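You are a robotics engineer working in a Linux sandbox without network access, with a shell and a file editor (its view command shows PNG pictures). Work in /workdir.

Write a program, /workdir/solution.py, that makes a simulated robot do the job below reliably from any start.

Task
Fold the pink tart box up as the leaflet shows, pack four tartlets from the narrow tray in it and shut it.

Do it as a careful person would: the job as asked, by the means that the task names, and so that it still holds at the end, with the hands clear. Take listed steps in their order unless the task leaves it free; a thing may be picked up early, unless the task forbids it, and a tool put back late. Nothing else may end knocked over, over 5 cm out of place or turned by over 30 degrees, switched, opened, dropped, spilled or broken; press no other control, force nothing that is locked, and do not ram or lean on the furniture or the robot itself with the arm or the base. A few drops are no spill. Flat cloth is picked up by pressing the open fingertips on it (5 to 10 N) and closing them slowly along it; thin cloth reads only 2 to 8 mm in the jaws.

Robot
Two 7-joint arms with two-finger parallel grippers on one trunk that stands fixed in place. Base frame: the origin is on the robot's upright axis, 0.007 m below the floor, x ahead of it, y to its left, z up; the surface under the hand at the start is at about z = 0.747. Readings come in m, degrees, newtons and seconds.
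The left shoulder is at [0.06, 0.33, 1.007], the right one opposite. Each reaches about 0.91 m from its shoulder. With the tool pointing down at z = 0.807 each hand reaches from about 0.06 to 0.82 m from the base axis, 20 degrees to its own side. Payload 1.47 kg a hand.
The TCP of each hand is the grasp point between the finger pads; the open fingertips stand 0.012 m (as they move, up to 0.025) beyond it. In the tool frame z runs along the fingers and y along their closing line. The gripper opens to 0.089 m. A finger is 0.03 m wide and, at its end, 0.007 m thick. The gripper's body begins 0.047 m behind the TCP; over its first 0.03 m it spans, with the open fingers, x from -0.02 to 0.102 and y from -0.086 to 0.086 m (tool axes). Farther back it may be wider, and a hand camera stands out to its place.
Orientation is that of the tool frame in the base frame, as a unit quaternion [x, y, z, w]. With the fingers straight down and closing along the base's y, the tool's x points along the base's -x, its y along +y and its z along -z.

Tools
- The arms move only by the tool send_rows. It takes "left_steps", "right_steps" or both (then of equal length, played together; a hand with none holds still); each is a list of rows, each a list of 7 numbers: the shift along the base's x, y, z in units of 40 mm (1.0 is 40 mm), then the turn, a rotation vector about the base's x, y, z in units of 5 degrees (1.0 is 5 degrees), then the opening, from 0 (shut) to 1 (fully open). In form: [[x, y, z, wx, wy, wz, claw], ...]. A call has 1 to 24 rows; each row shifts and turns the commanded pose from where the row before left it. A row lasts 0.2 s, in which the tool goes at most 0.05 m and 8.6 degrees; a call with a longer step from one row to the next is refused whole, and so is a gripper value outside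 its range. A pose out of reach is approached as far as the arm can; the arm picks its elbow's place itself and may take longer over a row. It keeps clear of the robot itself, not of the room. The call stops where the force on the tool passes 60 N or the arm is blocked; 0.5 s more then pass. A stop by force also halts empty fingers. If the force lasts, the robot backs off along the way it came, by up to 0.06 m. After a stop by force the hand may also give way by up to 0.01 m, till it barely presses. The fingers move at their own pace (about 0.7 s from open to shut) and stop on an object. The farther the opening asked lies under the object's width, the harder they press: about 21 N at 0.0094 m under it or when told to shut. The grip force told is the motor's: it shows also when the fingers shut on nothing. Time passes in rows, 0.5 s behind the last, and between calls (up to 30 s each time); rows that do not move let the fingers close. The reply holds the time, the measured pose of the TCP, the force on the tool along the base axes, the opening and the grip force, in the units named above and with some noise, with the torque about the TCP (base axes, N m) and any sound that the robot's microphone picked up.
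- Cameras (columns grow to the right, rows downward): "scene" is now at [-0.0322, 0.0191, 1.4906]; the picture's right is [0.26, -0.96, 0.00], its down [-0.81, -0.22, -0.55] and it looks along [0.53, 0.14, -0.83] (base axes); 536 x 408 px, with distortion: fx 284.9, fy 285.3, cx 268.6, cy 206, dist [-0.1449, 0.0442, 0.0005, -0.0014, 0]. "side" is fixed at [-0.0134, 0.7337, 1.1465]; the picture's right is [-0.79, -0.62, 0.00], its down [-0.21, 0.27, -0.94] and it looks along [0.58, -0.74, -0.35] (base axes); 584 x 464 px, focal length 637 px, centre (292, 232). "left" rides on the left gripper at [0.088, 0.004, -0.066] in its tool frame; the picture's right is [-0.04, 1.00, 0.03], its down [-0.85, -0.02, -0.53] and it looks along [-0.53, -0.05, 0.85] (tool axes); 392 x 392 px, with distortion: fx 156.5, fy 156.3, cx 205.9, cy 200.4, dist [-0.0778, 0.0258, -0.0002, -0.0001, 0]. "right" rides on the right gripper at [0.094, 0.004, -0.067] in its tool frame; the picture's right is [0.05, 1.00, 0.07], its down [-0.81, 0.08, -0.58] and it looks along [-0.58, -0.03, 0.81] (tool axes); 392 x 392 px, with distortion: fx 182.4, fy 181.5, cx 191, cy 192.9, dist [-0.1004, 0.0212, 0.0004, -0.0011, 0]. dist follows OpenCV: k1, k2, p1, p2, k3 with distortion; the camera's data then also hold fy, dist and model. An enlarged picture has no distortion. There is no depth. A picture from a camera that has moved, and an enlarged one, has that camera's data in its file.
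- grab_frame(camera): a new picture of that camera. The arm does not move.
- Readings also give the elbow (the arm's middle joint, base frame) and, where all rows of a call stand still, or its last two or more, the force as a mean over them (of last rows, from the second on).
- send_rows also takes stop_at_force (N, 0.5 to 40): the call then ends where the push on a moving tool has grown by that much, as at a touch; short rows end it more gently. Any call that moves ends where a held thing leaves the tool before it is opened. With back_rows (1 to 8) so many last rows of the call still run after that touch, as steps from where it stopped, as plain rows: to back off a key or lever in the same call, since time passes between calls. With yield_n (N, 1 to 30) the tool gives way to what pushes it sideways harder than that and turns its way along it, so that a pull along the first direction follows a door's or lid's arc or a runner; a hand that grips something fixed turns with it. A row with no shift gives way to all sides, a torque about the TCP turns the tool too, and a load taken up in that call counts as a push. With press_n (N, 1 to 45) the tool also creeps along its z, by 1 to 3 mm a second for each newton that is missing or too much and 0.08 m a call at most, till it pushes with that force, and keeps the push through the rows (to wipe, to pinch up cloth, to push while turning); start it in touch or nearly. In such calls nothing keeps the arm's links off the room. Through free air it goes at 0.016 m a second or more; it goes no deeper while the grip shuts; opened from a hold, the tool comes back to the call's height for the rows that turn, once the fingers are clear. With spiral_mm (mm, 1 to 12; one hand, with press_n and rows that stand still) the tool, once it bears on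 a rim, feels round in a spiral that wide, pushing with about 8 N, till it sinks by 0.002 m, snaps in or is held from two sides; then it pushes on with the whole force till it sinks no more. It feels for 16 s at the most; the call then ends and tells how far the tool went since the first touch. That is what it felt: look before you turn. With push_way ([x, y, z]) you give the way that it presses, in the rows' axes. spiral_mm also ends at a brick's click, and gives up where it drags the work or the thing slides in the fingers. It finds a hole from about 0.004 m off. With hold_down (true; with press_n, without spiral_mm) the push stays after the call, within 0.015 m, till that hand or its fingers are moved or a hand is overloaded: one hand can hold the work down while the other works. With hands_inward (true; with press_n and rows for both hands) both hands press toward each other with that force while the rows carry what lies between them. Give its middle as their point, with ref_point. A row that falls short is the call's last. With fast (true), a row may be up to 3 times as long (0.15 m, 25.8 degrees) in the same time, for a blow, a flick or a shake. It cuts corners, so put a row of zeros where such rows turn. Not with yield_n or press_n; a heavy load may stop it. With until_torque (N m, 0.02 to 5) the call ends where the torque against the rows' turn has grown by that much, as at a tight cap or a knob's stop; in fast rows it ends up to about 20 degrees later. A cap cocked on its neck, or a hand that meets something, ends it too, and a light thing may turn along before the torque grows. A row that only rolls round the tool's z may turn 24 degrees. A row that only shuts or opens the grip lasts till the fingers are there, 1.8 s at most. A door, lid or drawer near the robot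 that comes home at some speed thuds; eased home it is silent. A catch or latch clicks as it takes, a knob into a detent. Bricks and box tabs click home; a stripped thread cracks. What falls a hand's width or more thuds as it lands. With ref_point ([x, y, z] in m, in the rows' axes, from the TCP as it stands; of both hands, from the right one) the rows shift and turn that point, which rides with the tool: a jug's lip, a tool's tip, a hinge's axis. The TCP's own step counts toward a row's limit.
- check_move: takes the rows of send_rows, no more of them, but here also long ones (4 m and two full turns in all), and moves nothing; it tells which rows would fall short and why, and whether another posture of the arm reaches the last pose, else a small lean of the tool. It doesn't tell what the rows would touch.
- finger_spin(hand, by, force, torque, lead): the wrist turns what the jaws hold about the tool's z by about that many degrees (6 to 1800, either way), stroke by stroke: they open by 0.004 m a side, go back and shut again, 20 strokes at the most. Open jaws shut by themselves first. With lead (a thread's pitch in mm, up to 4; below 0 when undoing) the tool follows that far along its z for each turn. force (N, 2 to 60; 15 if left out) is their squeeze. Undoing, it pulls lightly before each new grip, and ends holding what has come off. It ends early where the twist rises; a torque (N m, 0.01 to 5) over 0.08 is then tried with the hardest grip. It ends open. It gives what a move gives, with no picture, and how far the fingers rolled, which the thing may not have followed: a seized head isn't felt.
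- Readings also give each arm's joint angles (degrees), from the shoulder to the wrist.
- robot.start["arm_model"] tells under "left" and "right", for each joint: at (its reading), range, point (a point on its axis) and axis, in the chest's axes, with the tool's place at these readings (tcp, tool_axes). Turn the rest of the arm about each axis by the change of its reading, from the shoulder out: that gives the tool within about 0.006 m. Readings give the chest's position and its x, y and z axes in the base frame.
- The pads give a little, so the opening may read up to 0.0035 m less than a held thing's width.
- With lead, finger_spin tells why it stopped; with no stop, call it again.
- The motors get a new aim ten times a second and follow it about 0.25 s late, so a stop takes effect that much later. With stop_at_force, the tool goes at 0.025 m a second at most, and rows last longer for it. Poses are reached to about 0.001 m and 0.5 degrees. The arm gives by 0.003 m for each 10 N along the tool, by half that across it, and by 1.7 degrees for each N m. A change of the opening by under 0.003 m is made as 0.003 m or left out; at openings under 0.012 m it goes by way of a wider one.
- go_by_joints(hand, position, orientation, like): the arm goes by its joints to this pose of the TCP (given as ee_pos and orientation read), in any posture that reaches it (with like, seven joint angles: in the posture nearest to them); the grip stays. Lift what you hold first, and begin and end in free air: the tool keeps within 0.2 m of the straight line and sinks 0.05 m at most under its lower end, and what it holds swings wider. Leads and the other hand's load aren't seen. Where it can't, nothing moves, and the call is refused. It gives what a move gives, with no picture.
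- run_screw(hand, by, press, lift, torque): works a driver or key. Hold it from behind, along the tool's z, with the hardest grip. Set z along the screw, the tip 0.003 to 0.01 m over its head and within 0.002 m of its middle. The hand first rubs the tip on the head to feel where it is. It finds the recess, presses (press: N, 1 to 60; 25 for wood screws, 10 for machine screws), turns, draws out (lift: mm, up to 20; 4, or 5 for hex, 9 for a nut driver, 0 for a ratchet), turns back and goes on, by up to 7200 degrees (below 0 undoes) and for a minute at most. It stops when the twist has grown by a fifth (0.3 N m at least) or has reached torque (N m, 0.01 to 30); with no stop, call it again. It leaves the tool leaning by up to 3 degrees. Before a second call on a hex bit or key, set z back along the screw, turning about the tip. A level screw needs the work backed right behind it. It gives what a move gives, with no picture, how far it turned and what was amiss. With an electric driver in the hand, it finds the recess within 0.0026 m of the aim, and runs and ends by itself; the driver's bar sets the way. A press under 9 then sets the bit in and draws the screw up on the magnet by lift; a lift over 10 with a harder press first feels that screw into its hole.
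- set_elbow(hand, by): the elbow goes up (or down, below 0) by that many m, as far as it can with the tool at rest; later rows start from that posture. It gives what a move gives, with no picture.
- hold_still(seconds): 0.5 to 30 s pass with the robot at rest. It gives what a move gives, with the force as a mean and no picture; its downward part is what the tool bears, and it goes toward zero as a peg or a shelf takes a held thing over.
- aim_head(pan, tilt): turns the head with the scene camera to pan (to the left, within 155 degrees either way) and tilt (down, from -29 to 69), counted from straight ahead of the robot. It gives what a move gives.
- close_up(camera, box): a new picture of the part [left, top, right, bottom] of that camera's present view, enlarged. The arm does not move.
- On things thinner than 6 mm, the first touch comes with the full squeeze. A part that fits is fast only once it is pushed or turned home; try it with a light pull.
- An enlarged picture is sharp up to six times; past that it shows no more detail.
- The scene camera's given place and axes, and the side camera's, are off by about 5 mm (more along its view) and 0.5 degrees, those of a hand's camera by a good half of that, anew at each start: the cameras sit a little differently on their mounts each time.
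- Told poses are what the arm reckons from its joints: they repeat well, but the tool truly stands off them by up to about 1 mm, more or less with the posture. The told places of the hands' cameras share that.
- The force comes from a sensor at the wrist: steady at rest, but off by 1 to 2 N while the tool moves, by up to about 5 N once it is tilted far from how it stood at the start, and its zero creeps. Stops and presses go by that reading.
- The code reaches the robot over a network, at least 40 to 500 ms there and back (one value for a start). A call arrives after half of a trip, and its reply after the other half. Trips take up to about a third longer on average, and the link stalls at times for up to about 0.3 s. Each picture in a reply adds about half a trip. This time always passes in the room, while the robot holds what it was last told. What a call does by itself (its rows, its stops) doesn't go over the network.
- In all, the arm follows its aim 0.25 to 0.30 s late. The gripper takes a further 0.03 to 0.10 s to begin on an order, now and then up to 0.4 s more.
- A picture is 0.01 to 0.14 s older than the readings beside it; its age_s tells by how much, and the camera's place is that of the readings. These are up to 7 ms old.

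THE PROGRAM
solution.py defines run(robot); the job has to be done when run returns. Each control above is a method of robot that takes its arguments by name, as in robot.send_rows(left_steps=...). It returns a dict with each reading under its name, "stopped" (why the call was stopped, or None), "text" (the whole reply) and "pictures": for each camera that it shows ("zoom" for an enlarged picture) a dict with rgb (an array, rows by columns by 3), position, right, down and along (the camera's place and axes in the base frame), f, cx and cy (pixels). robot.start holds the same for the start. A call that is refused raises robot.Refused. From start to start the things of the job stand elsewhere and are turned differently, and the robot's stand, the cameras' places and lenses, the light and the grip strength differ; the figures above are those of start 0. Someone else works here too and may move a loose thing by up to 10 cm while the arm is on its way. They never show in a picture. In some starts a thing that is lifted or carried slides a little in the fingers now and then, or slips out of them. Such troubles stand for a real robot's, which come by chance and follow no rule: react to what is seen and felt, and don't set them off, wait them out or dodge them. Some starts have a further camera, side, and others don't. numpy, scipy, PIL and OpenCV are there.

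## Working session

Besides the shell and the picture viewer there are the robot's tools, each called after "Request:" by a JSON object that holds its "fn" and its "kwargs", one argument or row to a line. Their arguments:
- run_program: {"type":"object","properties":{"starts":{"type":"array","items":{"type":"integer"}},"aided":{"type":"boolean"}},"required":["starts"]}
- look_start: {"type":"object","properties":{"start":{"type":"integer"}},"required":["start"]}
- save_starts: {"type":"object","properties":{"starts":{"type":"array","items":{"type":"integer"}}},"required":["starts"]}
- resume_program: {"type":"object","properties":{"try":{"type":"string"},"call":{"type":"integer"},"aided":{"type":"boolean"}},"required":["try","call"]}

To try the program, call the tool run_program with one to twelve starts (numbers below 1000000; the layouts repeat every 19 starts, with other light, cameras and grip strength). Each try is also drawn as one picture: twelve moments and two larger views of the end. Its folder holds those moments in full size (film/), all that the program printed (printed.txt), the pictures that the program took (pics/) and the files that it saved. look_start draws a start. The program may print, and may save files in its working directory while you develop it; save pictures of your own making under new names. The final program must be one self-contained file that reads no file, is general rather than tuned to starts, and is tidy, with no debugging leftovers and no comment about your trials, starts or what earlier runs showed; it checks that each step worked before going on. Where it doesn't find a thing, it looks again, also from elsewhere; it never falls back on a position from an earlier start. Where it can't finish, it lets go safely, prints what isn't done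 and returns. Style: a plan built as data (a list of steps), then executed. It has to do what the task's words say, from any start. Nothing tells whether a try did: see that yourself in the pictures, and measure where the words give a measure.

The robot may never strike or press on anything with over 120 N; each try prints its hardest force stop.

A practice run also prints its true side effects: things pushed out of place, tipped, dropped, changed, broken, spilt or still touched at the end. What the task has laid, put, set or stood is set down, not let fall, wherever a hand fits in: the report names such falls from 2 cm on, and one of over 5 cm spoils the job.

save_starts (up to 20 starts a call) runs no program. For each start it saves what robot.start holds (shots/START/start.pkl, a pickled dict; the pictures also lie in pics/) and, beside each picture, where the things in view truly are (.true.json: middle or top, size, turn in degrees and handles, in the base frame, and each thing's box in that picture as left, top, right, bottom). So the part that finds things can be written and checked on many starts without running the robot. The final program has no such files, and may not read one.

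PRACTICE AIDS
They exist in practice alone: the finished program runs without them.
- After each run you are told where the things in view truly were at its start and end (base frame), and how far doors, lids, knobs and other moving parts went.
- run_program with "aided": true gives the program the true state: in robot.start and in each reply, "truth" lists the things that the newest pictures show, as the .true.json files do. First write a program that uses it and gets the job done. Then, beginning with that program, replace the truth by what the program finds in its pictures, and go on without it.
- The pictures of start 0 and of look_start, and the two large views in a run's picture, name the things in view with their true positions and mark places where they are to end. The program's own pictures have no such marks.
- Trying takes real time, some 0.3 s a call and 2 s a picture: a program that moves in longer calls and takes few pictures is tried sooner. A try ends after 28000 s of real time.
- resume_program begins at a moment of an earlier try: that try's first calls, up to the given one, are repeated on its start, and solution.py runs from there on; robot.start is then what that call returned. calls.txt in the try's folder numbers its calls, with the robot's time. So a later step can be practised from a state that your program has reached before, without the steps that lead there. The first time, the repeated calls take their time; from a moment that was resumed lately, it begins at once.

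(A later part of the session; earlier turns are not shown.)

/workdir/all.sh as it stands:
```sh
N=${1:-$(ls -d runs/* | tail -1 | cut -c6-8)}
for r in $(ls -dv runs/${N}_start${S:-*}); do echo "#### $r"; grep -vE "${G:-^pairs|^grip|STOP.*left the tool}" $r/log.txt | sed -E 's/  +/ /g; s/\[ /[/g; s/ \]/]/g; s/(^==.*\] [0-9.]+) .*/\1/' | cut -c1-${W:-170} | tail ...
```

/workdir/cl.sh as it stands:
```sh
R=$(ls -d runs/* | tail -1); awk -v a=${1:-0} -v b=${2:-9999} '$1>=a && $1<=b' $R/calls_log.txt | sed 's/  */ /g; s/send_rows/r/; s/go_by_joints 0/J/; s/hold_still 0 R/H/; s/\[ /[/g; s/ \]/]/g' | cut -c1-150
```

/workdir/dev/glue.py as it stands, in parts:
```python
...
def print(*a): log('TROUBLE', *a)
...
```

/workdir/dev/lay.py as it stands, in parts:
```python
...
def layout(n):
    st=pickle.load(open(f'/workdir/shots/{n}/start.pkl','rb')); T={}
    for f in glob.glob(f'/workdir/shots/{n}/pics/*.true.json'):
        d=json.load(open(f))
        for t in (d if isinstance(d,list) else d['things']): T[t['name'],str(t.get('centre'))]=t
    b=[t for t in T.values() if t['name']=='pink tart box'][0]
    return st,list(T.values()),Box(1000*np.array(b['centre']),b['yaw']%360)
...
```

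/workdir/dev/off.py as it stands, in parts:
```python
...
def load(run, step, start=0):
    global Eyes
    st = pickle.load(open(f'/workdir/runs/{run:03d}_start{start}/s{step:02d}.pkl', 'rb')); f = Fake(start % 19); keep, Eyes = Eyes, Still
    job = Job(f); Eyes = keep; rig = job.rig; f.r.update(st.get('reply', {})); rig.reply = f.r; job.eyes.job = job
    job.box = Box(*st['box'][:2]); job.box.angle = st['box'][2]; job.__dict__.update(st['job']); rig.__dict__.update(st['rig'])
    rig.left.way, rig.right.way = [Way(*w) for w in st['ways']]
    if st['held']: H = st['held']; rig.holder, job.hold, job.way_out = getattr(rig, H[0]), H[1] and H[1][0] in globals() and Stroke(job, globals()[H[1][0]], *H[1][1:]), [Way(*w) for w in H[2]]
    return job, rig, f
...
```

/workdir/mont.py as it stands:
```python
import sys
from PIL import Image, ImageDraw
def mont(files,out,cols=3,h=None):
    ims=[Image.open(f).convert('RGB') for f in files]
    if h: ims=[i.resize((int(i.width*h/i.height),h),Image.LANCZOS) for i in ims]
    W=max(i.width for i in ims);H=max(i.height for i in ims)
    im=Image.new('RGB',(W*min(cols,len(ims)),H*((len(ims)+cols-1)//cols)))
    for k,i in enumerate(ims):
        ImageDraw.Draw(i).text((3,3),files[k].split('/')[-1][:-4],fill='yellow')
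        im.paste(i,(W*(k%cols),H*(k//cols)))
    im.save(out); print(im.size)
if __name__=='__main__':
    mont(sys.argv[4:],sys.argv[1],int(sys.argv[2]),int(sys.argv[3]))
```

Request:
{"fn": "resume_program", "kwargs": {
  "try": "065_start12",
  "call": 258,
  "aided": true
}}

```text
start 12: the program ran to its end; ended at 751 s after 249 calls; force stops 0; side effects: party box lid is still touched; picture: runs/071_start12/film.png
truly, at the start (base frame, m): pink tart box middle [0.527, -0.195, 0.74], turned -175.0 degrees; tartlet middle [0.478, 0.125, 0.755], turned -68.0 degrees; pink tart box inside top [0.527, -0.197, 0.741], turned -175.0 degrees; tartlet middle [0.616, 0.15, 0.755], turned 0.0 degrees; tartlet middle [0.533, 0.156, 0.755], turned -179.0 degrees; tartlet middle [0.711, 0.155, 0.755], turned -173.0 degrees; pink tart box front wall middle [0.517, -0.079, 0.74], turned to -0.0 degrees (shut 90.0, open 0.0); pink tart box right front ear middle [0.405, -0.089, 0.74], turned to -0.0 degrees (shut 90.0, open 0.0); pink tart box wall top middle [0.514, -0.05, 0.74], turned to -0.0 degrees (shut 90.0, open 0.0); pink tart box right side middle [0.414, -0.205, 0.74], turned to -0.0 degrees (shut 90.0, open 0.0); pink tart box inner wall middle [0.512, -0.021, 0.74], turned to -0.0 degrees (shut 90.0, open 0.0); pump barrel middle [0.498, 0.242, 0.765], turned -75.0 degrees; pink tart box left front ear middle [0.629, -0.07, 0.74], turned to -0.0 degrees (shut 90.0, open 0.0); pink tart box left side middle [0.64, -0.186, 0.74], turned to -0.0 degrees (shut 90.0, open 0.0); pink tart box back wall middle [0.537, -0.312, 0.74], turned to -0.0 degrees (shut 90.0, open 0.0); pink tart box right back ear middle [0.424, -0.321, 0.74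], turned to 0.0 degrees (shut 90.0, open 0.0)
truly, at the end (base frame, m): pink tart box middle [0.513, -0.073, 0.74], turned -177.0 degrees; tartlet middle [0.478, 0.125, 0.755], turned -68.0 degrees; pink tart box inside top [0.513, -0.074, 0.741], turned -177.0 degrees; tartlet middle [0.616, 0.15, 0.755], turned 0.0 degrees; tartlet middle [0.533, 0.156, 0.755], turned -179.0 degrees; tartlet middle [0.711, 0.155, 0.755], turned -173.0 degrees; pink tart box right lid wing middle [0.422, -0.311, 0.74], turned to 0.1 degrees (shut 90.0, open 0.0); pink tart box lid middle [0.525, -0.302, 0.74], turned to 0.0 degrees (shut 90.0, open 0.0); pink tart box left lid wing middle [0.63, -0.3, 0.74], turned to 0.2 degrees (shut 90.0, open 0.0); pink tart box back wall middle [0.519, -0.189, 0.74], turned to -0.0 degrees (shut 90.0, open 0.0); pink tart box left back ear middle [0.576, -0.16, 0.767], turned to 83.5 degrees (shut 90.0, open 0.0); pink tart box right back ear middle [0.46, -0.165, 0.767], turned to 85.3 degrees (shut 90.0, open 0.0); pink tart box lid flap middle [0.531, -0.407, 0.752], turned to 31.7 degrees (shut 90.0, open 0.0); pink tart box left side middle [0.599, -0.068, 0.767], turned to 89.3 degrees (shut 90.0, open 0.0); pink tart box right side middle [0.427, -0.077, 0.767], turned to 89.3 degrees (shut 90.0, open 0.0); pink tart box inner wall middle [0.509, 0.012, 0.768], turned to 88.7 degrees (shut 90.0, open 0.0)
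truly, parts that move: pink tart box front wall turns from 90 (shut) to 0 (open) degrees: -0 at the start, -0 to 90.5 on the way, 89.5 at the end; pink tart box right front ear turns from 90 (shut) to 0 (open) degrees: -0 at the start, -0 to 90.9 on the way, 89.6 at the end; pink tart box wall top turns from 90 (shut) to 0 (open) degrees: -0 at the start, -0 to 92.1 on the way, 90.6 at the end; pink tart box right side turns from 90 (shut) to 0 (open) degrees: -0 at the start, -0 to 89.4 on the way, 89.3 at the end; pink tart box inner wall turns from 90 (shut) to 0 (open) degrees: -0 at the start, -0 to 126.4 on the way, 88.7 at the end; pink tart box left front ear turns from 90 (shut) to 0 (open) degrees: -0 at the start, -0 to 90.9 on the way, 89.6 at the end; pink tart box left side turns from 90 (shut) to 0 (open) degrees: -0 at the start, -0 to 89.4 on the way, 89.3 at the end; pink tart box back wall turns from 90 (shut) to 0 (open) degrees: -0 at the start, -0.6 to 87.9 on the way, -0 at the end
```

```bash
cd /workdir && G='^grip|STOP.*left the tool' bash all.sh
```

```text
#### runs/071_start12

pairs 9.2 left roll_over()f seat_tabs(20,-25) [-7. 9. 17. 131. 27. 41. 77.] [8. 24. 14. 118. 78. 45. -40.] gap 14.0
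(1.6,34.0)48.1/7.4/38.7 look 276 0.69 [0.8 1.7 0.6 -0.3] fs=86/80
(1.9,13.9)90.0/58.7/117.3 ! 289 heard: click, click
(9.1,44.6)89.7/91.9/88.7 look 294 0.77 [-0.6 -2.1 0.8 0.] 
== 9 lock the inner wall over the ears True t=438 real=88 call=295 [499.5 -173.5 740.4] 182.1
 look 307 0.88 [0.7 -4. 0.8 -0.5] 
== 10 make room round the lid True t=458 real=110 call=308 [499.9 -78.3 740.4] 181.7

pairs 2.6 right peel(0,-1,8) pin(-20,0,-30) [29. 24. 9. 112. 22. 33. -68.] [2. 4. -16. 137. 17. 29. -28.] gap 185.0
 look 314 0.75 [0.3 0.6 0.8 -0.2] 
(2.0,34.5)0.1/-0.0/-0.0 (0.3,3.8)-0.0/-0.1/0.0 (7.3,3.0)-0.0/-0.1/0.0 (0.6,3.2)-0.0/-0.1/1.3 (7.2,1.3)-0.0/-0.1/1.2 (7.9,0.3)-0.0/1.5/12.5 (1.8,3.6)-0.0/-0.0/1.0 (7.4,1.5
 look 352 0.87 [-0.3 1.2 0.8 0.2] bw=28/29 l=-1/-1 f=32/32
== 11 raise the back wall and the lid True t=539 real=241 call=353 [502.6 -71.5 740.3] 182.1

pairs 6.8 right peel(76,1,8) pin(-40,-34,205,56) [40. 45. 8. 75. 37. 35. -69.] [34. 13. -45. 128. -147. -46. -127.] gap 15.0
 look 362 0.77 [-0.1 -2.4 0.7 0.2] 
(6.6,33.7)0.0 TROUBLE the right hand finds no free way
 look 374 0.75 [-0. 0.5 0.7 0.1] bw=21/21 l=-3/-2
 look 378 0.75 [-0.1 0.5 0.7 0.1] 
(5.5,33.0)0.1 TROUBLE the right hand finds no free way
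 look 390 0.78 [-0.2 0.6 0.7 0.1] bw=16/17 l=-2/-2
 look 395 0.75 [-0.1 0.7 0.7 0.] 
(5.1,33.2)0.1 TROUBLE the right hand finds no free way
 look 407 0.70 [-0.1 -0.2 0.7 -0.] bw=13/13 l=-4/-2
 look 412 0.72 [0.1 0.9 0.7 -0.1] 
(5.3,33.7)0.1 TROUBLE the right hand finds no free way
 look 424 0.64 [0.4 -1.1 0.7 -0.2] bw=11/10 l=-5/-2
 look 428 0.70 [0.1 0.4 0.7 -0.1] 
(6.2,31.9)0.1 look 438 0.58 [5.3 3.3 -7.8 -1.1] bw=-0/8
(0.1,-0.1)0.9 TROUBLE fold the near wing: the right hand does not feel the card
 look 461 0.70 [-0.3 -0.6 0.7 0.2] bw=3/2 l=-4/-2
 look 464 0.71 [-0.4 -0.5 0.7 0.2] nw=-2/1
 look 471 0.75 [0.4 -4.7 0.8 -0.] 
(1.2,8.0)0.9 look 476 0.73 [0.1 -4.6 0.8 0.] 

pairs 7.3 right peel(76,1,9) pin(-40,-34,205,56) [40. 54. 10. 69. 35. 32. -68.] [3. -14. -3. 154. 20. 39. 70.] gap 15.0
 look 482 0.71 [-1. -0.4 0.7 0.2] 
(1.2,31.8)0.9 (1.6,3.4)0.8 (9.5,5.7)0.8 (0.8,3.1)0.0 (8.6,5.0)0.1 (0.3,-0.2)0.1 TROUBLE fold the near wing: the right hand does not feel the card
== 12 fold the near wing False t=750 real=488 call=507 [512.5 -71. 740.3] 183.5
```

View /workdir/runs/071_start12/film.png

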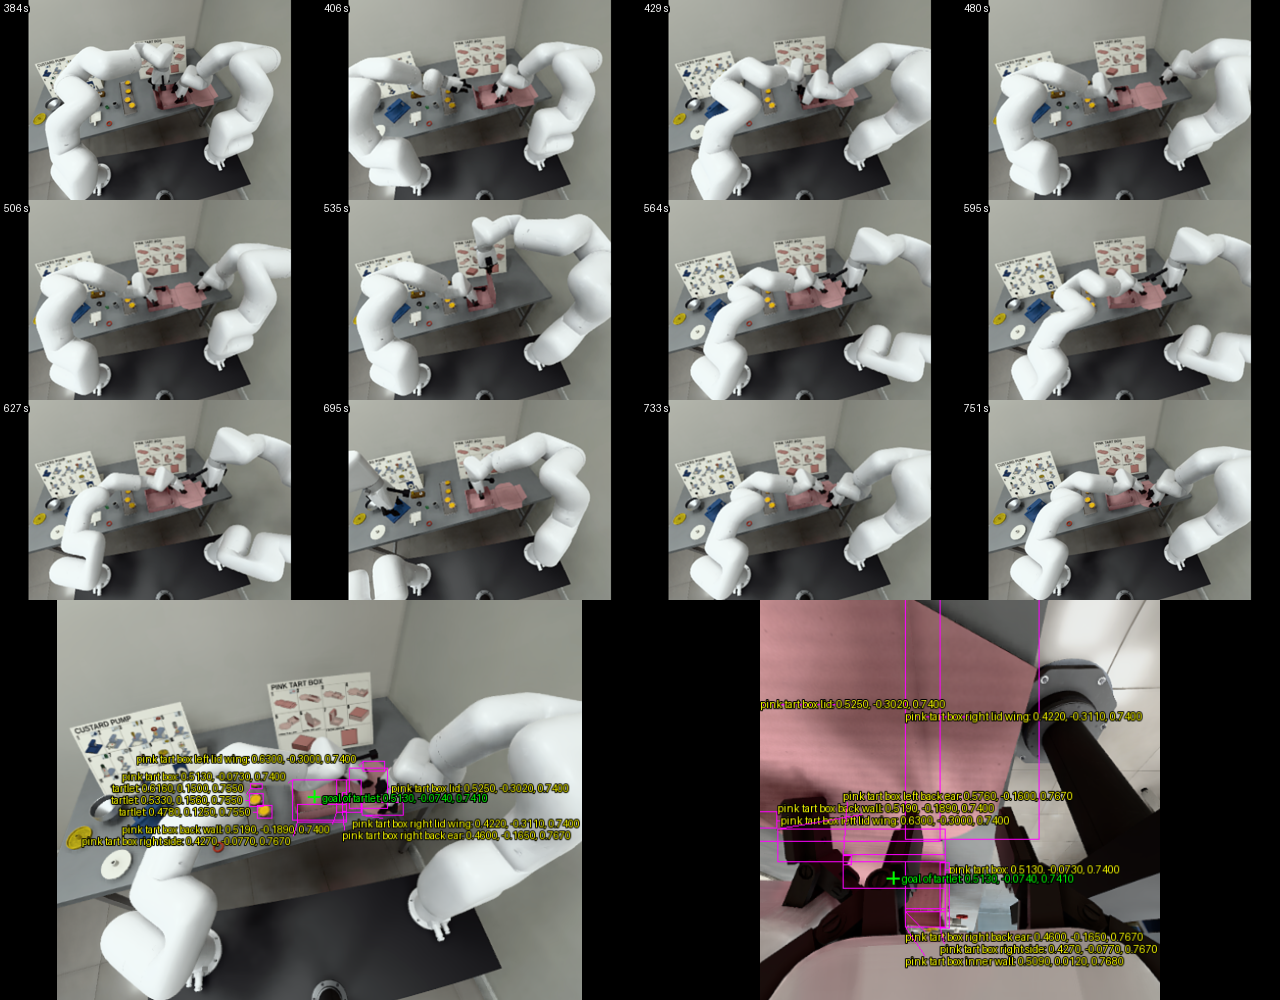

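```bash
cd /workdir && ls v | head -50; ls runs/002*/ runs/003*/ | head -40; grep -n "def stand_lid" -A14 src_ctx5/g_job.py
```

```text
a.png
all0.png
all1.png
b.png
c.png
layouts.png
m.png
runs/002_start0/:
calls.txt
film
film.png
pics
printed.txt
solution.py

runs/003_start0/:
calls.txt
film
film.png
pics
printed.txt
solution.py
```

```bash
cd /workdir && ls runs/002_start0/pics runs/003_start0/pics; grep -rn "stand_lid" -A12 src_ctx5/*.py | grep -v h_plan | head -40; python3 mont.py v/m.png 4 250 runs/002_start0/pics/*zoom*.png
```

```text
runs/002_start0/pics:
000_left.json
000_left.png
000_right.json
000_right.png
000_scene.json
000_scene.png
000_side.json
000_side.png
003_scene.json
003_scene.png
004_zoom.json
004_zoom.png
005_zoom.json
005_zoom.png
006_zoom.json
006_zoom.png
007_zoom.json
007_zoom.png
008_zoom.json
008_zoom.png
009_zoom.json
009_zoom.png

runs/003_start0/pics:
000_left.json
000_left.png
000_right.json
000_right.png
000_scene.json
000_scene.png
000_side.json
000_side.png
003_zoom.json
003_zoom.png
004_zoom.json
004_zoom.png
005_zoom.json
005_zoom.png
006_zoom.json
006_zoom.png
007_zoom.json
007_zoom.png
008_zoom.json
008_zoom.png
009_zoom.json
009_zoom.png
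012_zoom.json
012_zoom.png
013_zoom.json
013_zoom.png
014_zoom.json
014_zoom.png
015_zoom.json
015_zoom.png
src_ctx5/f_strokes.py:178:def stand_lid(box, wing, lean):
src_ctx5/f_strokes.py-179-    """Pinch a standing wing and swing lid and back wall up by it, so that they stay off the table."""
src_ctx5/f_strokes.py-180-    out = 1 if "near" in wing else -1
src_ctx5/f_strokes.py-181-
src_ctx5/f_strokes.py-182-    def way(angle, width=0.0, **more):
src_ctx5/f_strokes.py-183-        frame = box.folded({"back wall": angle, "lid": 0.0}).frame(wing)
src_ctx5/f_strokes.py-184-        return finger(frame, (24, 105 * out, 0), turn(y=90) @ turn(x=-lean * out), width, **more)
src_ctx5/f_strokes.py-185-
src_ctx5/f_strokes.py-186-    ways = [way(0, 40), way(0, pace=CREEP)] + [way(angle) for angle in np.linspace(0, 90, 10)]
src_ctx5/f_strokes.py-187-    ways[-1] = ways[-1]._replace(wait=SET)
src_ctx5/f_strokes.py-188-    ways += [way(angle) for angle in np.linspace(80, 40, 5)]
src_ctx5/f_strokes.py-189-    return let_go(ways[0])[-1:] + ways + let_go(ways[-1])
src_ctx5/f_strokes.py-190-
--
src_ctx5/g_job.py:266:        self.together((self.rig.right, [self.stroke(stand_lid, wing, lean)
src_ctx5/g_job.py-267-                                        for lean in (35, 25) for wing in ("near wing", "far wing")], (0, -45)))
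src_ctx5/g_job.py-268-        self.expect({"back wall": 31})
src_ctx5/g_job.py-269-        return self.box.angle["back wall"] > 18
src_ctx5/g_job.py-270-
src_ctx5/g_job.py-271-    def packed(self):
src_ctx5/g_job.py-272-        """Which of the four places in the box hold a tartlet."""
src_ctx5/g_job.py-273-        return apart(place(self.box.frame(), SLOTS), self.tartlets) < 13
src_ctx5/g_job.py-274-
src_ctx5/g_job.py-275-    def pack(self, count):
src_ctx5/g_job.py-276-        hand = self.rig.left
src_ctx5/g_job.py-277-        self.release()
src_ctx5/g_job.py-278-        self.rig.park(self.rig.right)
(1312, 500)
```

View /workdir/v/m.png

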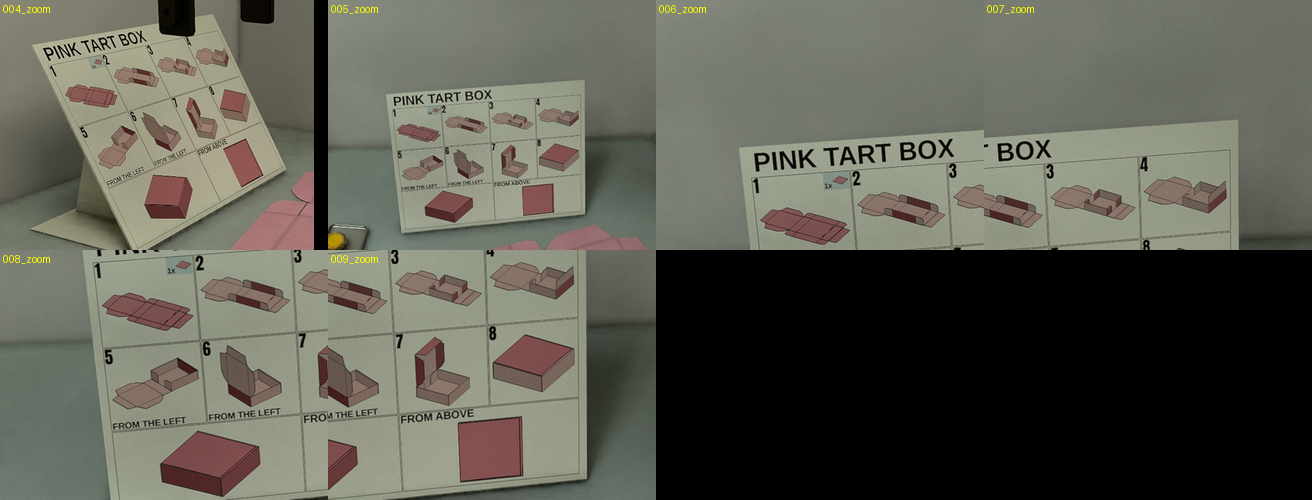

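```bash
cd /workdir && grep -n "def back_wall" -A32 src_ctx5/g_job.py; grep -h "^==" runs/04[0-4]_start0/log.txt | cut -c1-200 | tail -12; cat dev/lay.py | head -30; python3 - <<'E'
import pickle,glob
from PIL import Image
for n in (438,482):
    d=pickle.load(open(f'/workdir/runs/071_start12/look{n:04d}.pkl','rb'))
    for k,v in enumerate(d['views']): Image.fromarray(v['rgb']).save(f'/workdir/v/l{n}_{k}.png')
E
python3 mont.py v/m.png 4 320 v/l438_*.png runs/071_start12/a11.png runs/071_start12/a12.png
```

```text
246:    def back_wall(self):
247-        hand, spot, course = self.rig.right, (0, -30), [(92, 100, 0.5), (0, 75, 0)]
248-        self.peel("flap", (hand, 0, (-1, 1), spot))
249-        self.together((hand, [self.stroke(raise_wall, "back wall", WALL + LID, 48, lean, course) for lean in (-1, 1)], spot))
250-        self.expect({"flap": 35})
251-        return self.box.angle["flap"] > 15
252-
253-    def wing(self, panel):
254-        out = 1 if "near" in panel else -1
255-        self.fold(panel, 165, 40, (self.rig.right, 76 * out, [out], (-34 * out, 205, 64)),
256-                  (self.rig.left, 104 * out, [-out], (-34 * out, 263, 64)))
257-        self.expect({panel: 94})
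258-        return self.box.angle[panel] > 84
259-
260-    def flap(self):
261-        self.fold("flap", 112, PAD, (self.rig.right, 0, (-1, 1), (0, -30)))
262-        self.expect({"flap": 63})
263-        return self.box.angle["flap"] > 48
264-
265-    def lid(self):
266-        self.together((self.rig.right, [self.stroke(stand_lid, wing, lean)
267-                                        for lean in (35, 25) for wing in ("near wing", "far wing")], (0, -45)))
268-        self.expect({"back wall": 31})
269-        return self.box.angle["back wall"] > 18
270-
271-    def packed(self):
272-        """Which of the four places in the box hold a tartlet."""
273-        return apart(place(self.box.frame(), SLOTS), self.tartlets) < 13
274-
275-    def pack(self, count):
276-        hand = self.rig.left
277-        self.release()
278-        self.rig.park(self.rig.right)
== 14 lid t=477 real=72 call=360 [424.  -53.3 747.4] 183.6 ns=89 fs=89 nfe=90 nbe=85 ffe=90 fbe=85 fw=90 wt=88 iw=92 bw=30 l=3 nw=94 fw=90 f=98
== 11 near wing t=371 real=58 call=277 [425.9 -57.8 747.6] 184.4 ns=90 fs=89 nfe=90 nbe=85 ffe=90 fbe=84 fw=90 wt=88 iw=92 nw=58 f=35
== 12 far wing t=410 real=115 call=307 [426.3 -58.4 747.5] 184.3 ns=90 fs=89 nfe=90 nbe=85 ffe=90 fbe=84 fw=90 wt=88 iw=92 nw=58 fw=68 f=35
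== 13 flap t=437 real=154 call=330 [426.  -56.4 747.5] 184.2 ns=90 fs=89 nfe=90 nbe=85 ffe=90 fbe=84 fw=90 wt=88 iw=92 nw=58 fw=68 f=98
== 14 lid t=472 real=208 call=353 [425.5 -54.6 747.4] 183.9 ns=89 fs=89 nfe=90 nbe=85 ffe=90 fbe=85 fw=90 wt=88 iw=92 bw=30 nw=58 fw=68 f=98
== 13 flap t=435 real=42 call=332 [424.7 -56.2 747.5] 184.3 ns=90 fs=89 nfe=90 nbe=85 ffe=90 fbe=84 fw=90 wt=88 iw=92 nw=94 fw=95 f=63
== 14 lid t=471 real=97 call=354 [424.  -55.1 747.3] 184.0 ns=89 fs=89 nfe=90 nbe=85 ffe=90 fbe=85 fw=90 wt=88 iw=92 bw=31 nw=94 fw=94 f=63
exec(open('/workdir/dev/off.py').read())
import json
from PIL import Image
def layout(n):
    st=pickle.load(open(f'/workdir/shots/{n}/start.pkl','rb')); T={}
    for f in glob.glob(f'/workdir/shots/{n}/pics/*.true.json'):
        d=json.load(open(f))
        for t in (d if isinstance(d,list) else d['things']): T[t['name'],str(t.get('centre'))]=t
    b=[t for t in T.values() if t['name']=='pink tart box'][0]
    return st,list(T.values()),Box(1000*np.array(b['centre']),b['yaw']%360)
if __name__=='__main__':
    ims=[]
    for n in range(19):
        st,T,box=layout(n); v=View(st['pictures']['scene'],0,np.zeros((0,4)))
        x,y=np.mgrid[900:150:-4.,450:-750:-4.]; g=np.stack([x,y,0*x+box.middle[2]],-1)
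        im=sample(v.rgb,v.project(g),0); cv2.putText(im,str(n),(3,180),0,.5,(255,255,0)); cv2.drawMarker(im,(int(470/4),int(390/4)),(0,0,255),0,8)
        ims.append(im)
    ims.append(0*im); Image.fromarray(np.vstack([np.hstack(ims[i:i+4]) for i in range(0,20,4)])).save('v/m.png')
(1680, 640)
```

View /workdir/v/m.png

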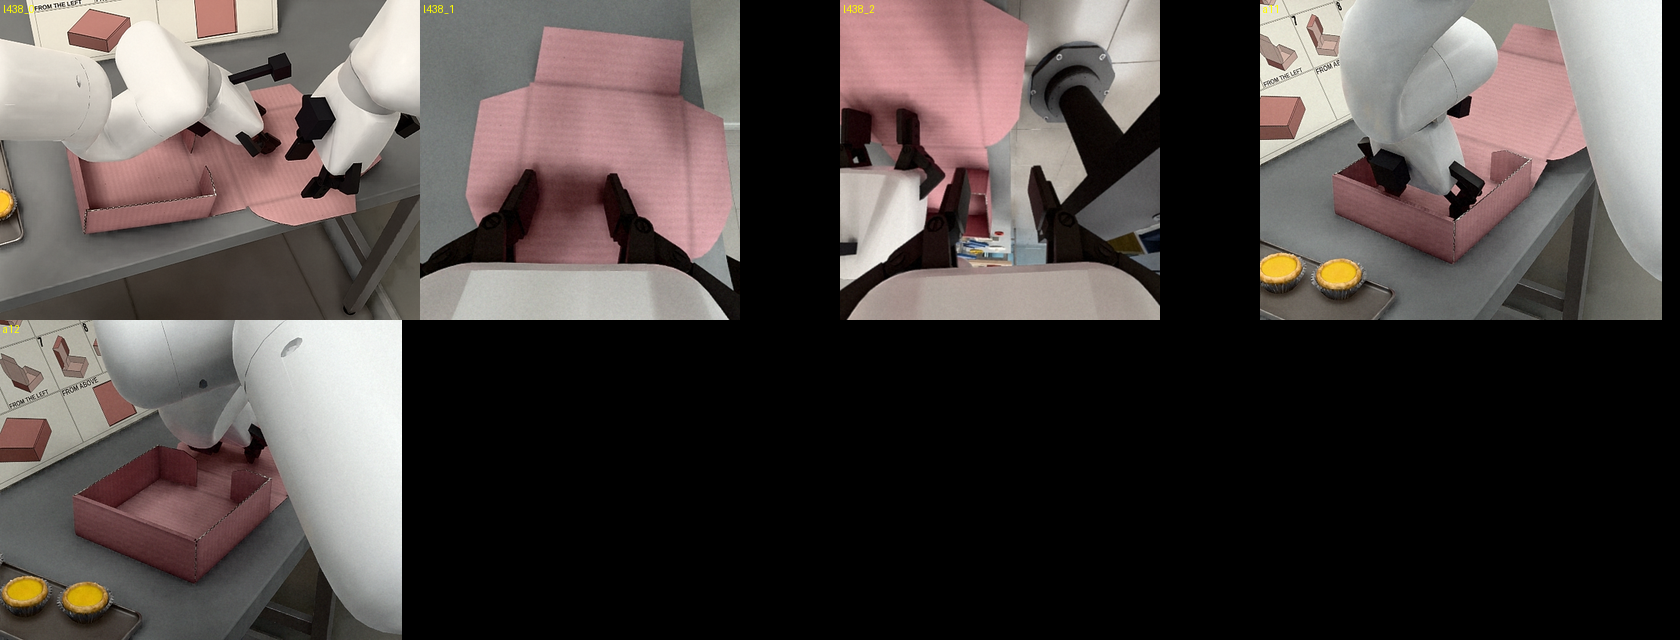

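```bash
cd /workdir && python3 dev/p1.py 71 12 12 2>&1 | tail -30; grep -n "REFUSED" runs/071_start12/log.txt | head -3; bash cl.sh 353 368
```

```text
    pairs 6.8 right peel(76,1,8) pin(-40,-34,205,56) gap 15.0
the right hand finds no free way
the right hand finds no free way
the right hand finds no free way
the right hand finds no free way
12 fold the near wing 3.9s [503. -71. 740.] 182
    pairs 6.1 right peel(-76,-1,8) pin(-40,22,205,56) gap 7.0
13 fold the far wing 1.3s [503. -71. 740.] 182
    pairs 2.6 right fold_up(0,15,1,112) pin(-40,0,170,56) gap 33.0
14 fold the flap 1.0s [503. -71. 740.] 182
15 pack tartlet 1 3.6s [503. -71. 740.] 182
16 pack tartlet 2 2.9s [503. -71. 740.] 182
17 pack tartlet 3 1.5s [503. -71. 740.] 182
18 pack tartlet 4 2.5s [503. -71. 740.] 182
19 shut the lid TROUBLE the hands do not both fit at the box
     right 12 17
     left 0 10
       left 0 False slack=-13@7 things=-14@3
12 ['19:the hands do not both fit at the box'] [503. -71. 740.] 182 -> [503. -71. 740.] 182
354 J R 4.6 [498.3 -52.4 755.7] [-1.9 0.8 35.6] 90.5 [330.7 -300.1 1029.8] [-0.4 0.5 0.7] 40.0
355 r 3 L 1.3 [497.7 -53.6 838.4] [0.2 -0.4 0.7] 88.3 [330.9 -300.2 1029.1] [0.2 0.5 0.1] 40.0
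356 r 1 R 1.8 [497.6 -53.5 838.3] [0.2 0.1 1.1] 88.3 [328.6 -299.6 1030.1] [-0.1 0.2 0.2] 40.0
357 r 1 L 1.0 [498.7 -53.4 841.6] [0.5 -0.2 1.2] 88.8 [328.6 -299.6 1029.9] [-0.1 0.3 0.3] 40.0
358 J L 1.8 [543.4 -258.8 907.1] [0.2 0. 0.6] 88.3 [328.5 -299.9 1029.9] [-0.1 0.3 0.3] 40.0
359 r 1 L 1.3 [543.2 -258.8 907.5] [0.2 0. 0.8] 55.6 [328.6 -299.6 1030.] [-0.1 0.3 0.3] 40.0
363 r 15 L 5.1 [542.2 -274.4 766.8] [1.1 -3. 15.1] 56.9 [328.3 -299.6 1030.1] [-0.1 0.3 0.3] 40.0
364 r 1 L 1.0 [542.2 -274.5 766.5] [-1.7 1.4 20.6] 57.1 [328.2 -299.4 1030.2] [-0.1 0.3 0.3] 40.0
365 r 1 L 1.6 [542.3 -274.6 766.3] [-4.1 4.7 25.9] 58.0 [328.1 -299.1 1030.4] [-0.1 0.3 0.3] 40.0
366 r 1 L 1.0 [542.1 -274.5 766.3] [-3.6 3.8 28.4] 58.0 [328.1 -299.1 1030.3] [0. 0.4 0.4] 40.0
367 r 1 L 1.0 [541.7 -274.6 766.2] [-1.7 1.5 30.6] 58.0 [328.1 -299.1 1030.3] [-0.1 0.4 0.3] 40.0
368 r 1 L 1.0 [541.8 -274.8 766.] [-4.4 4.7 34.5] 58.8 [328. -299. 1030.4] [-0.1 0.3 0.2] 40.0
```

```bash
cd /workdir && bash cl.sh 439 453 | cut -d']' -f3- ; echo; bash cl.sh 490 507 | cut -d']' -f3-; grep -n "look 438" -A2 runs/071_start12/log.txt | cut -c1-250
```

```text
 58.3 [394.1 -284.8 765.8] [-0.4 0.3 0.5] 49.9
 58.3 [394.5 -284.8 764.7] [-0.9 0. 1.1] 49.9
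 58.3 [394.6 -285.4 764.3] [-1.1 0.3 3.8] 49.9
 58.3 [401.9 -284.9 763.] [-9.4 0.4 3.1] 51.6
 55.2 [402.9 -285.3 765.1] [-1.3 -0.2 0.2] 49.9
 58.8 [402.8 -284.8 765.5] [-0.6 0.2 0.6] 49.9
 58.8 [393.1 -285.2 764.6] [-0.2 0.3 1.] 49.9
 58.8 [393.8 -285. 764.5] [-1.2 0.4 3.5] 49.9
 58.8 [403.1 -285.1 763.3] [-7.2 -0.7 3.9] 51.6
 58.8 [403.1 -285.1 763.3] [-7.1 -0.7 3.7] 51.6
 58.8 [403.4 -285.1 763.2] [-8.7 -0.2 4.9] 51.6
 55.6 [404.1 -285.6 767.2] [-1.6 -0.2 0.1] 49.9
 58.3 [404.2 -285.3 767.7] [-0.3 0.1 0.4] 49.9
 58.8 [410.7 -284.9 778.7] [-0.6 0.1 0.3] 49.9
 58.8 [410.7 -284.9 778.6] [-0.6 0.2 0.3] 49.9

 58.0 [408.5 -292.8 852.8] [-0.1 0.3 0.8] 88.8
 58.0 [408.9 -292.3 852.9] [-0.2 0.6 0.8] 49.9
 58.0 [410.9 -287.3 765.9] [-0.1 0.7 1.] 49.9
 58.3 [410.4 -287.1 764.6] [-0.1 0.2 1.4] 49.9
 58.3 [410.7 -287.1 764.4] [-0.9 0.7 2.4] 49.9
 58.0 [410.7 -287.3 764.2] [-0.8 2.1 4.2] 49.9
 58.0 [415. -287. 762.9] [-15.8 -0.4 10.6] 54.0
 58.0 [414.3 -287. 763.1] [-11.4 0.5 7.7] 52.8
 58.0 [414.1 -287.1 763.2] [-9.7 0. 6.5] 52.4
 58.3 [405.6 -288.1 763.9] [-0.8 0. 3.9] 50.4
 58.0 [413.8 -287.6 763.5] [-7.6 0.3 4.3] 51.6
 58.0 [414. -287.6 763.4] [-8.8 0.5 5.8] 52.0
 58.3 [421.1 -287.9 779.5] [0. 0.8 0.7] 49.9
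 58.3 [421.1 -287.8 779.5] [0.1 0.6 0.6] 49.9
37:(6.2,31.9)0.1   look 438 0.58 [ 5.3  3.3 -7.8 -1.1] bw=-0/8
38-(0.6,3.4)0.1 (8.9,2.7)0.1   STOP stopped in row 4 (right hand): the held thing left the tool; the commanded pose is now the measured one
39-(0.8,3.1)0.6 (8.2,4.5)0.0   STOP stopped in row 4 (right hand): the held thing left the tool; the commanded pose is now the measured one
```

```bash
cd /workdir && python3 - <<'E'
import pickle,glob
for n in (352,438,464,471,476,482):
    d=pickle.load(open(f'/workdir/runs/071_start12/look{n:04d}.pkl','rb')); print(n,d['true'][0].round(1),round(d['true'][1],1))
E
bash cl.sh 471 476 | cut -d']' -f3-
```

```text
352 [502.9 -72.7 739.5] 182.0
438 [495.4 -74.4 748.2] 183.3
464 [490.3 -72.5 739.7] 183.3
471 [490.3 -72.7 739.6] 183.3
476 [510.  -71.6 739.5] 183.2
482 [510.  -71.4 739.7] 183.2
 55.9 [491.7 -90.3 755.6] [-1.2 -0.1 8.7] 89.2
 55.9 [511.7 -89.6 839.6] [0. 0.5 0.6] 88.8
```

```bash
cd /workdir && cat > dev/t.py <<'E'
__name__='x'
exec(open('/workdir/dev/lay.py').read())
for n in range(19):
    st,T,b=layout(n); print(n,b.middle.round(),round(b.yaw),end=' | ')
E
python3 dev/t.py; python3 dev/lay.py
```

```text
0 [437. -48. 748.] 199 | 1 [ 573. -135.  736.] 170 | 2 [ 516. -158.  734.] 163 | 3 [ 450. -176.  737.] 158 | 4 [ 421. -100.  746.] 187 | 5 [ 409. -126.  732.] 156 | 6 [ 347. -263.  746.] 180 | 7 [547.  29. 742.] 201 | 8 [ 470. -168.  738.] 178 | 9 [ 417. -219.  743.] 168 | 10 [512. -34. 736.] 164 | 11 [ 546. -110.  740.] 162 | 12 [ 527. -195.  740.] 185 | 13 [ 511. -254.  744.] 138 | 14 [ 508. -249.  749.] 185 | 15 [ 413. -188.  740.] 160 | 16 [408. -65. 747.] 168 | 17 [ 467. -129.  746.] 186 | 18 [ 462. -143.  740.] 198 | 
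```

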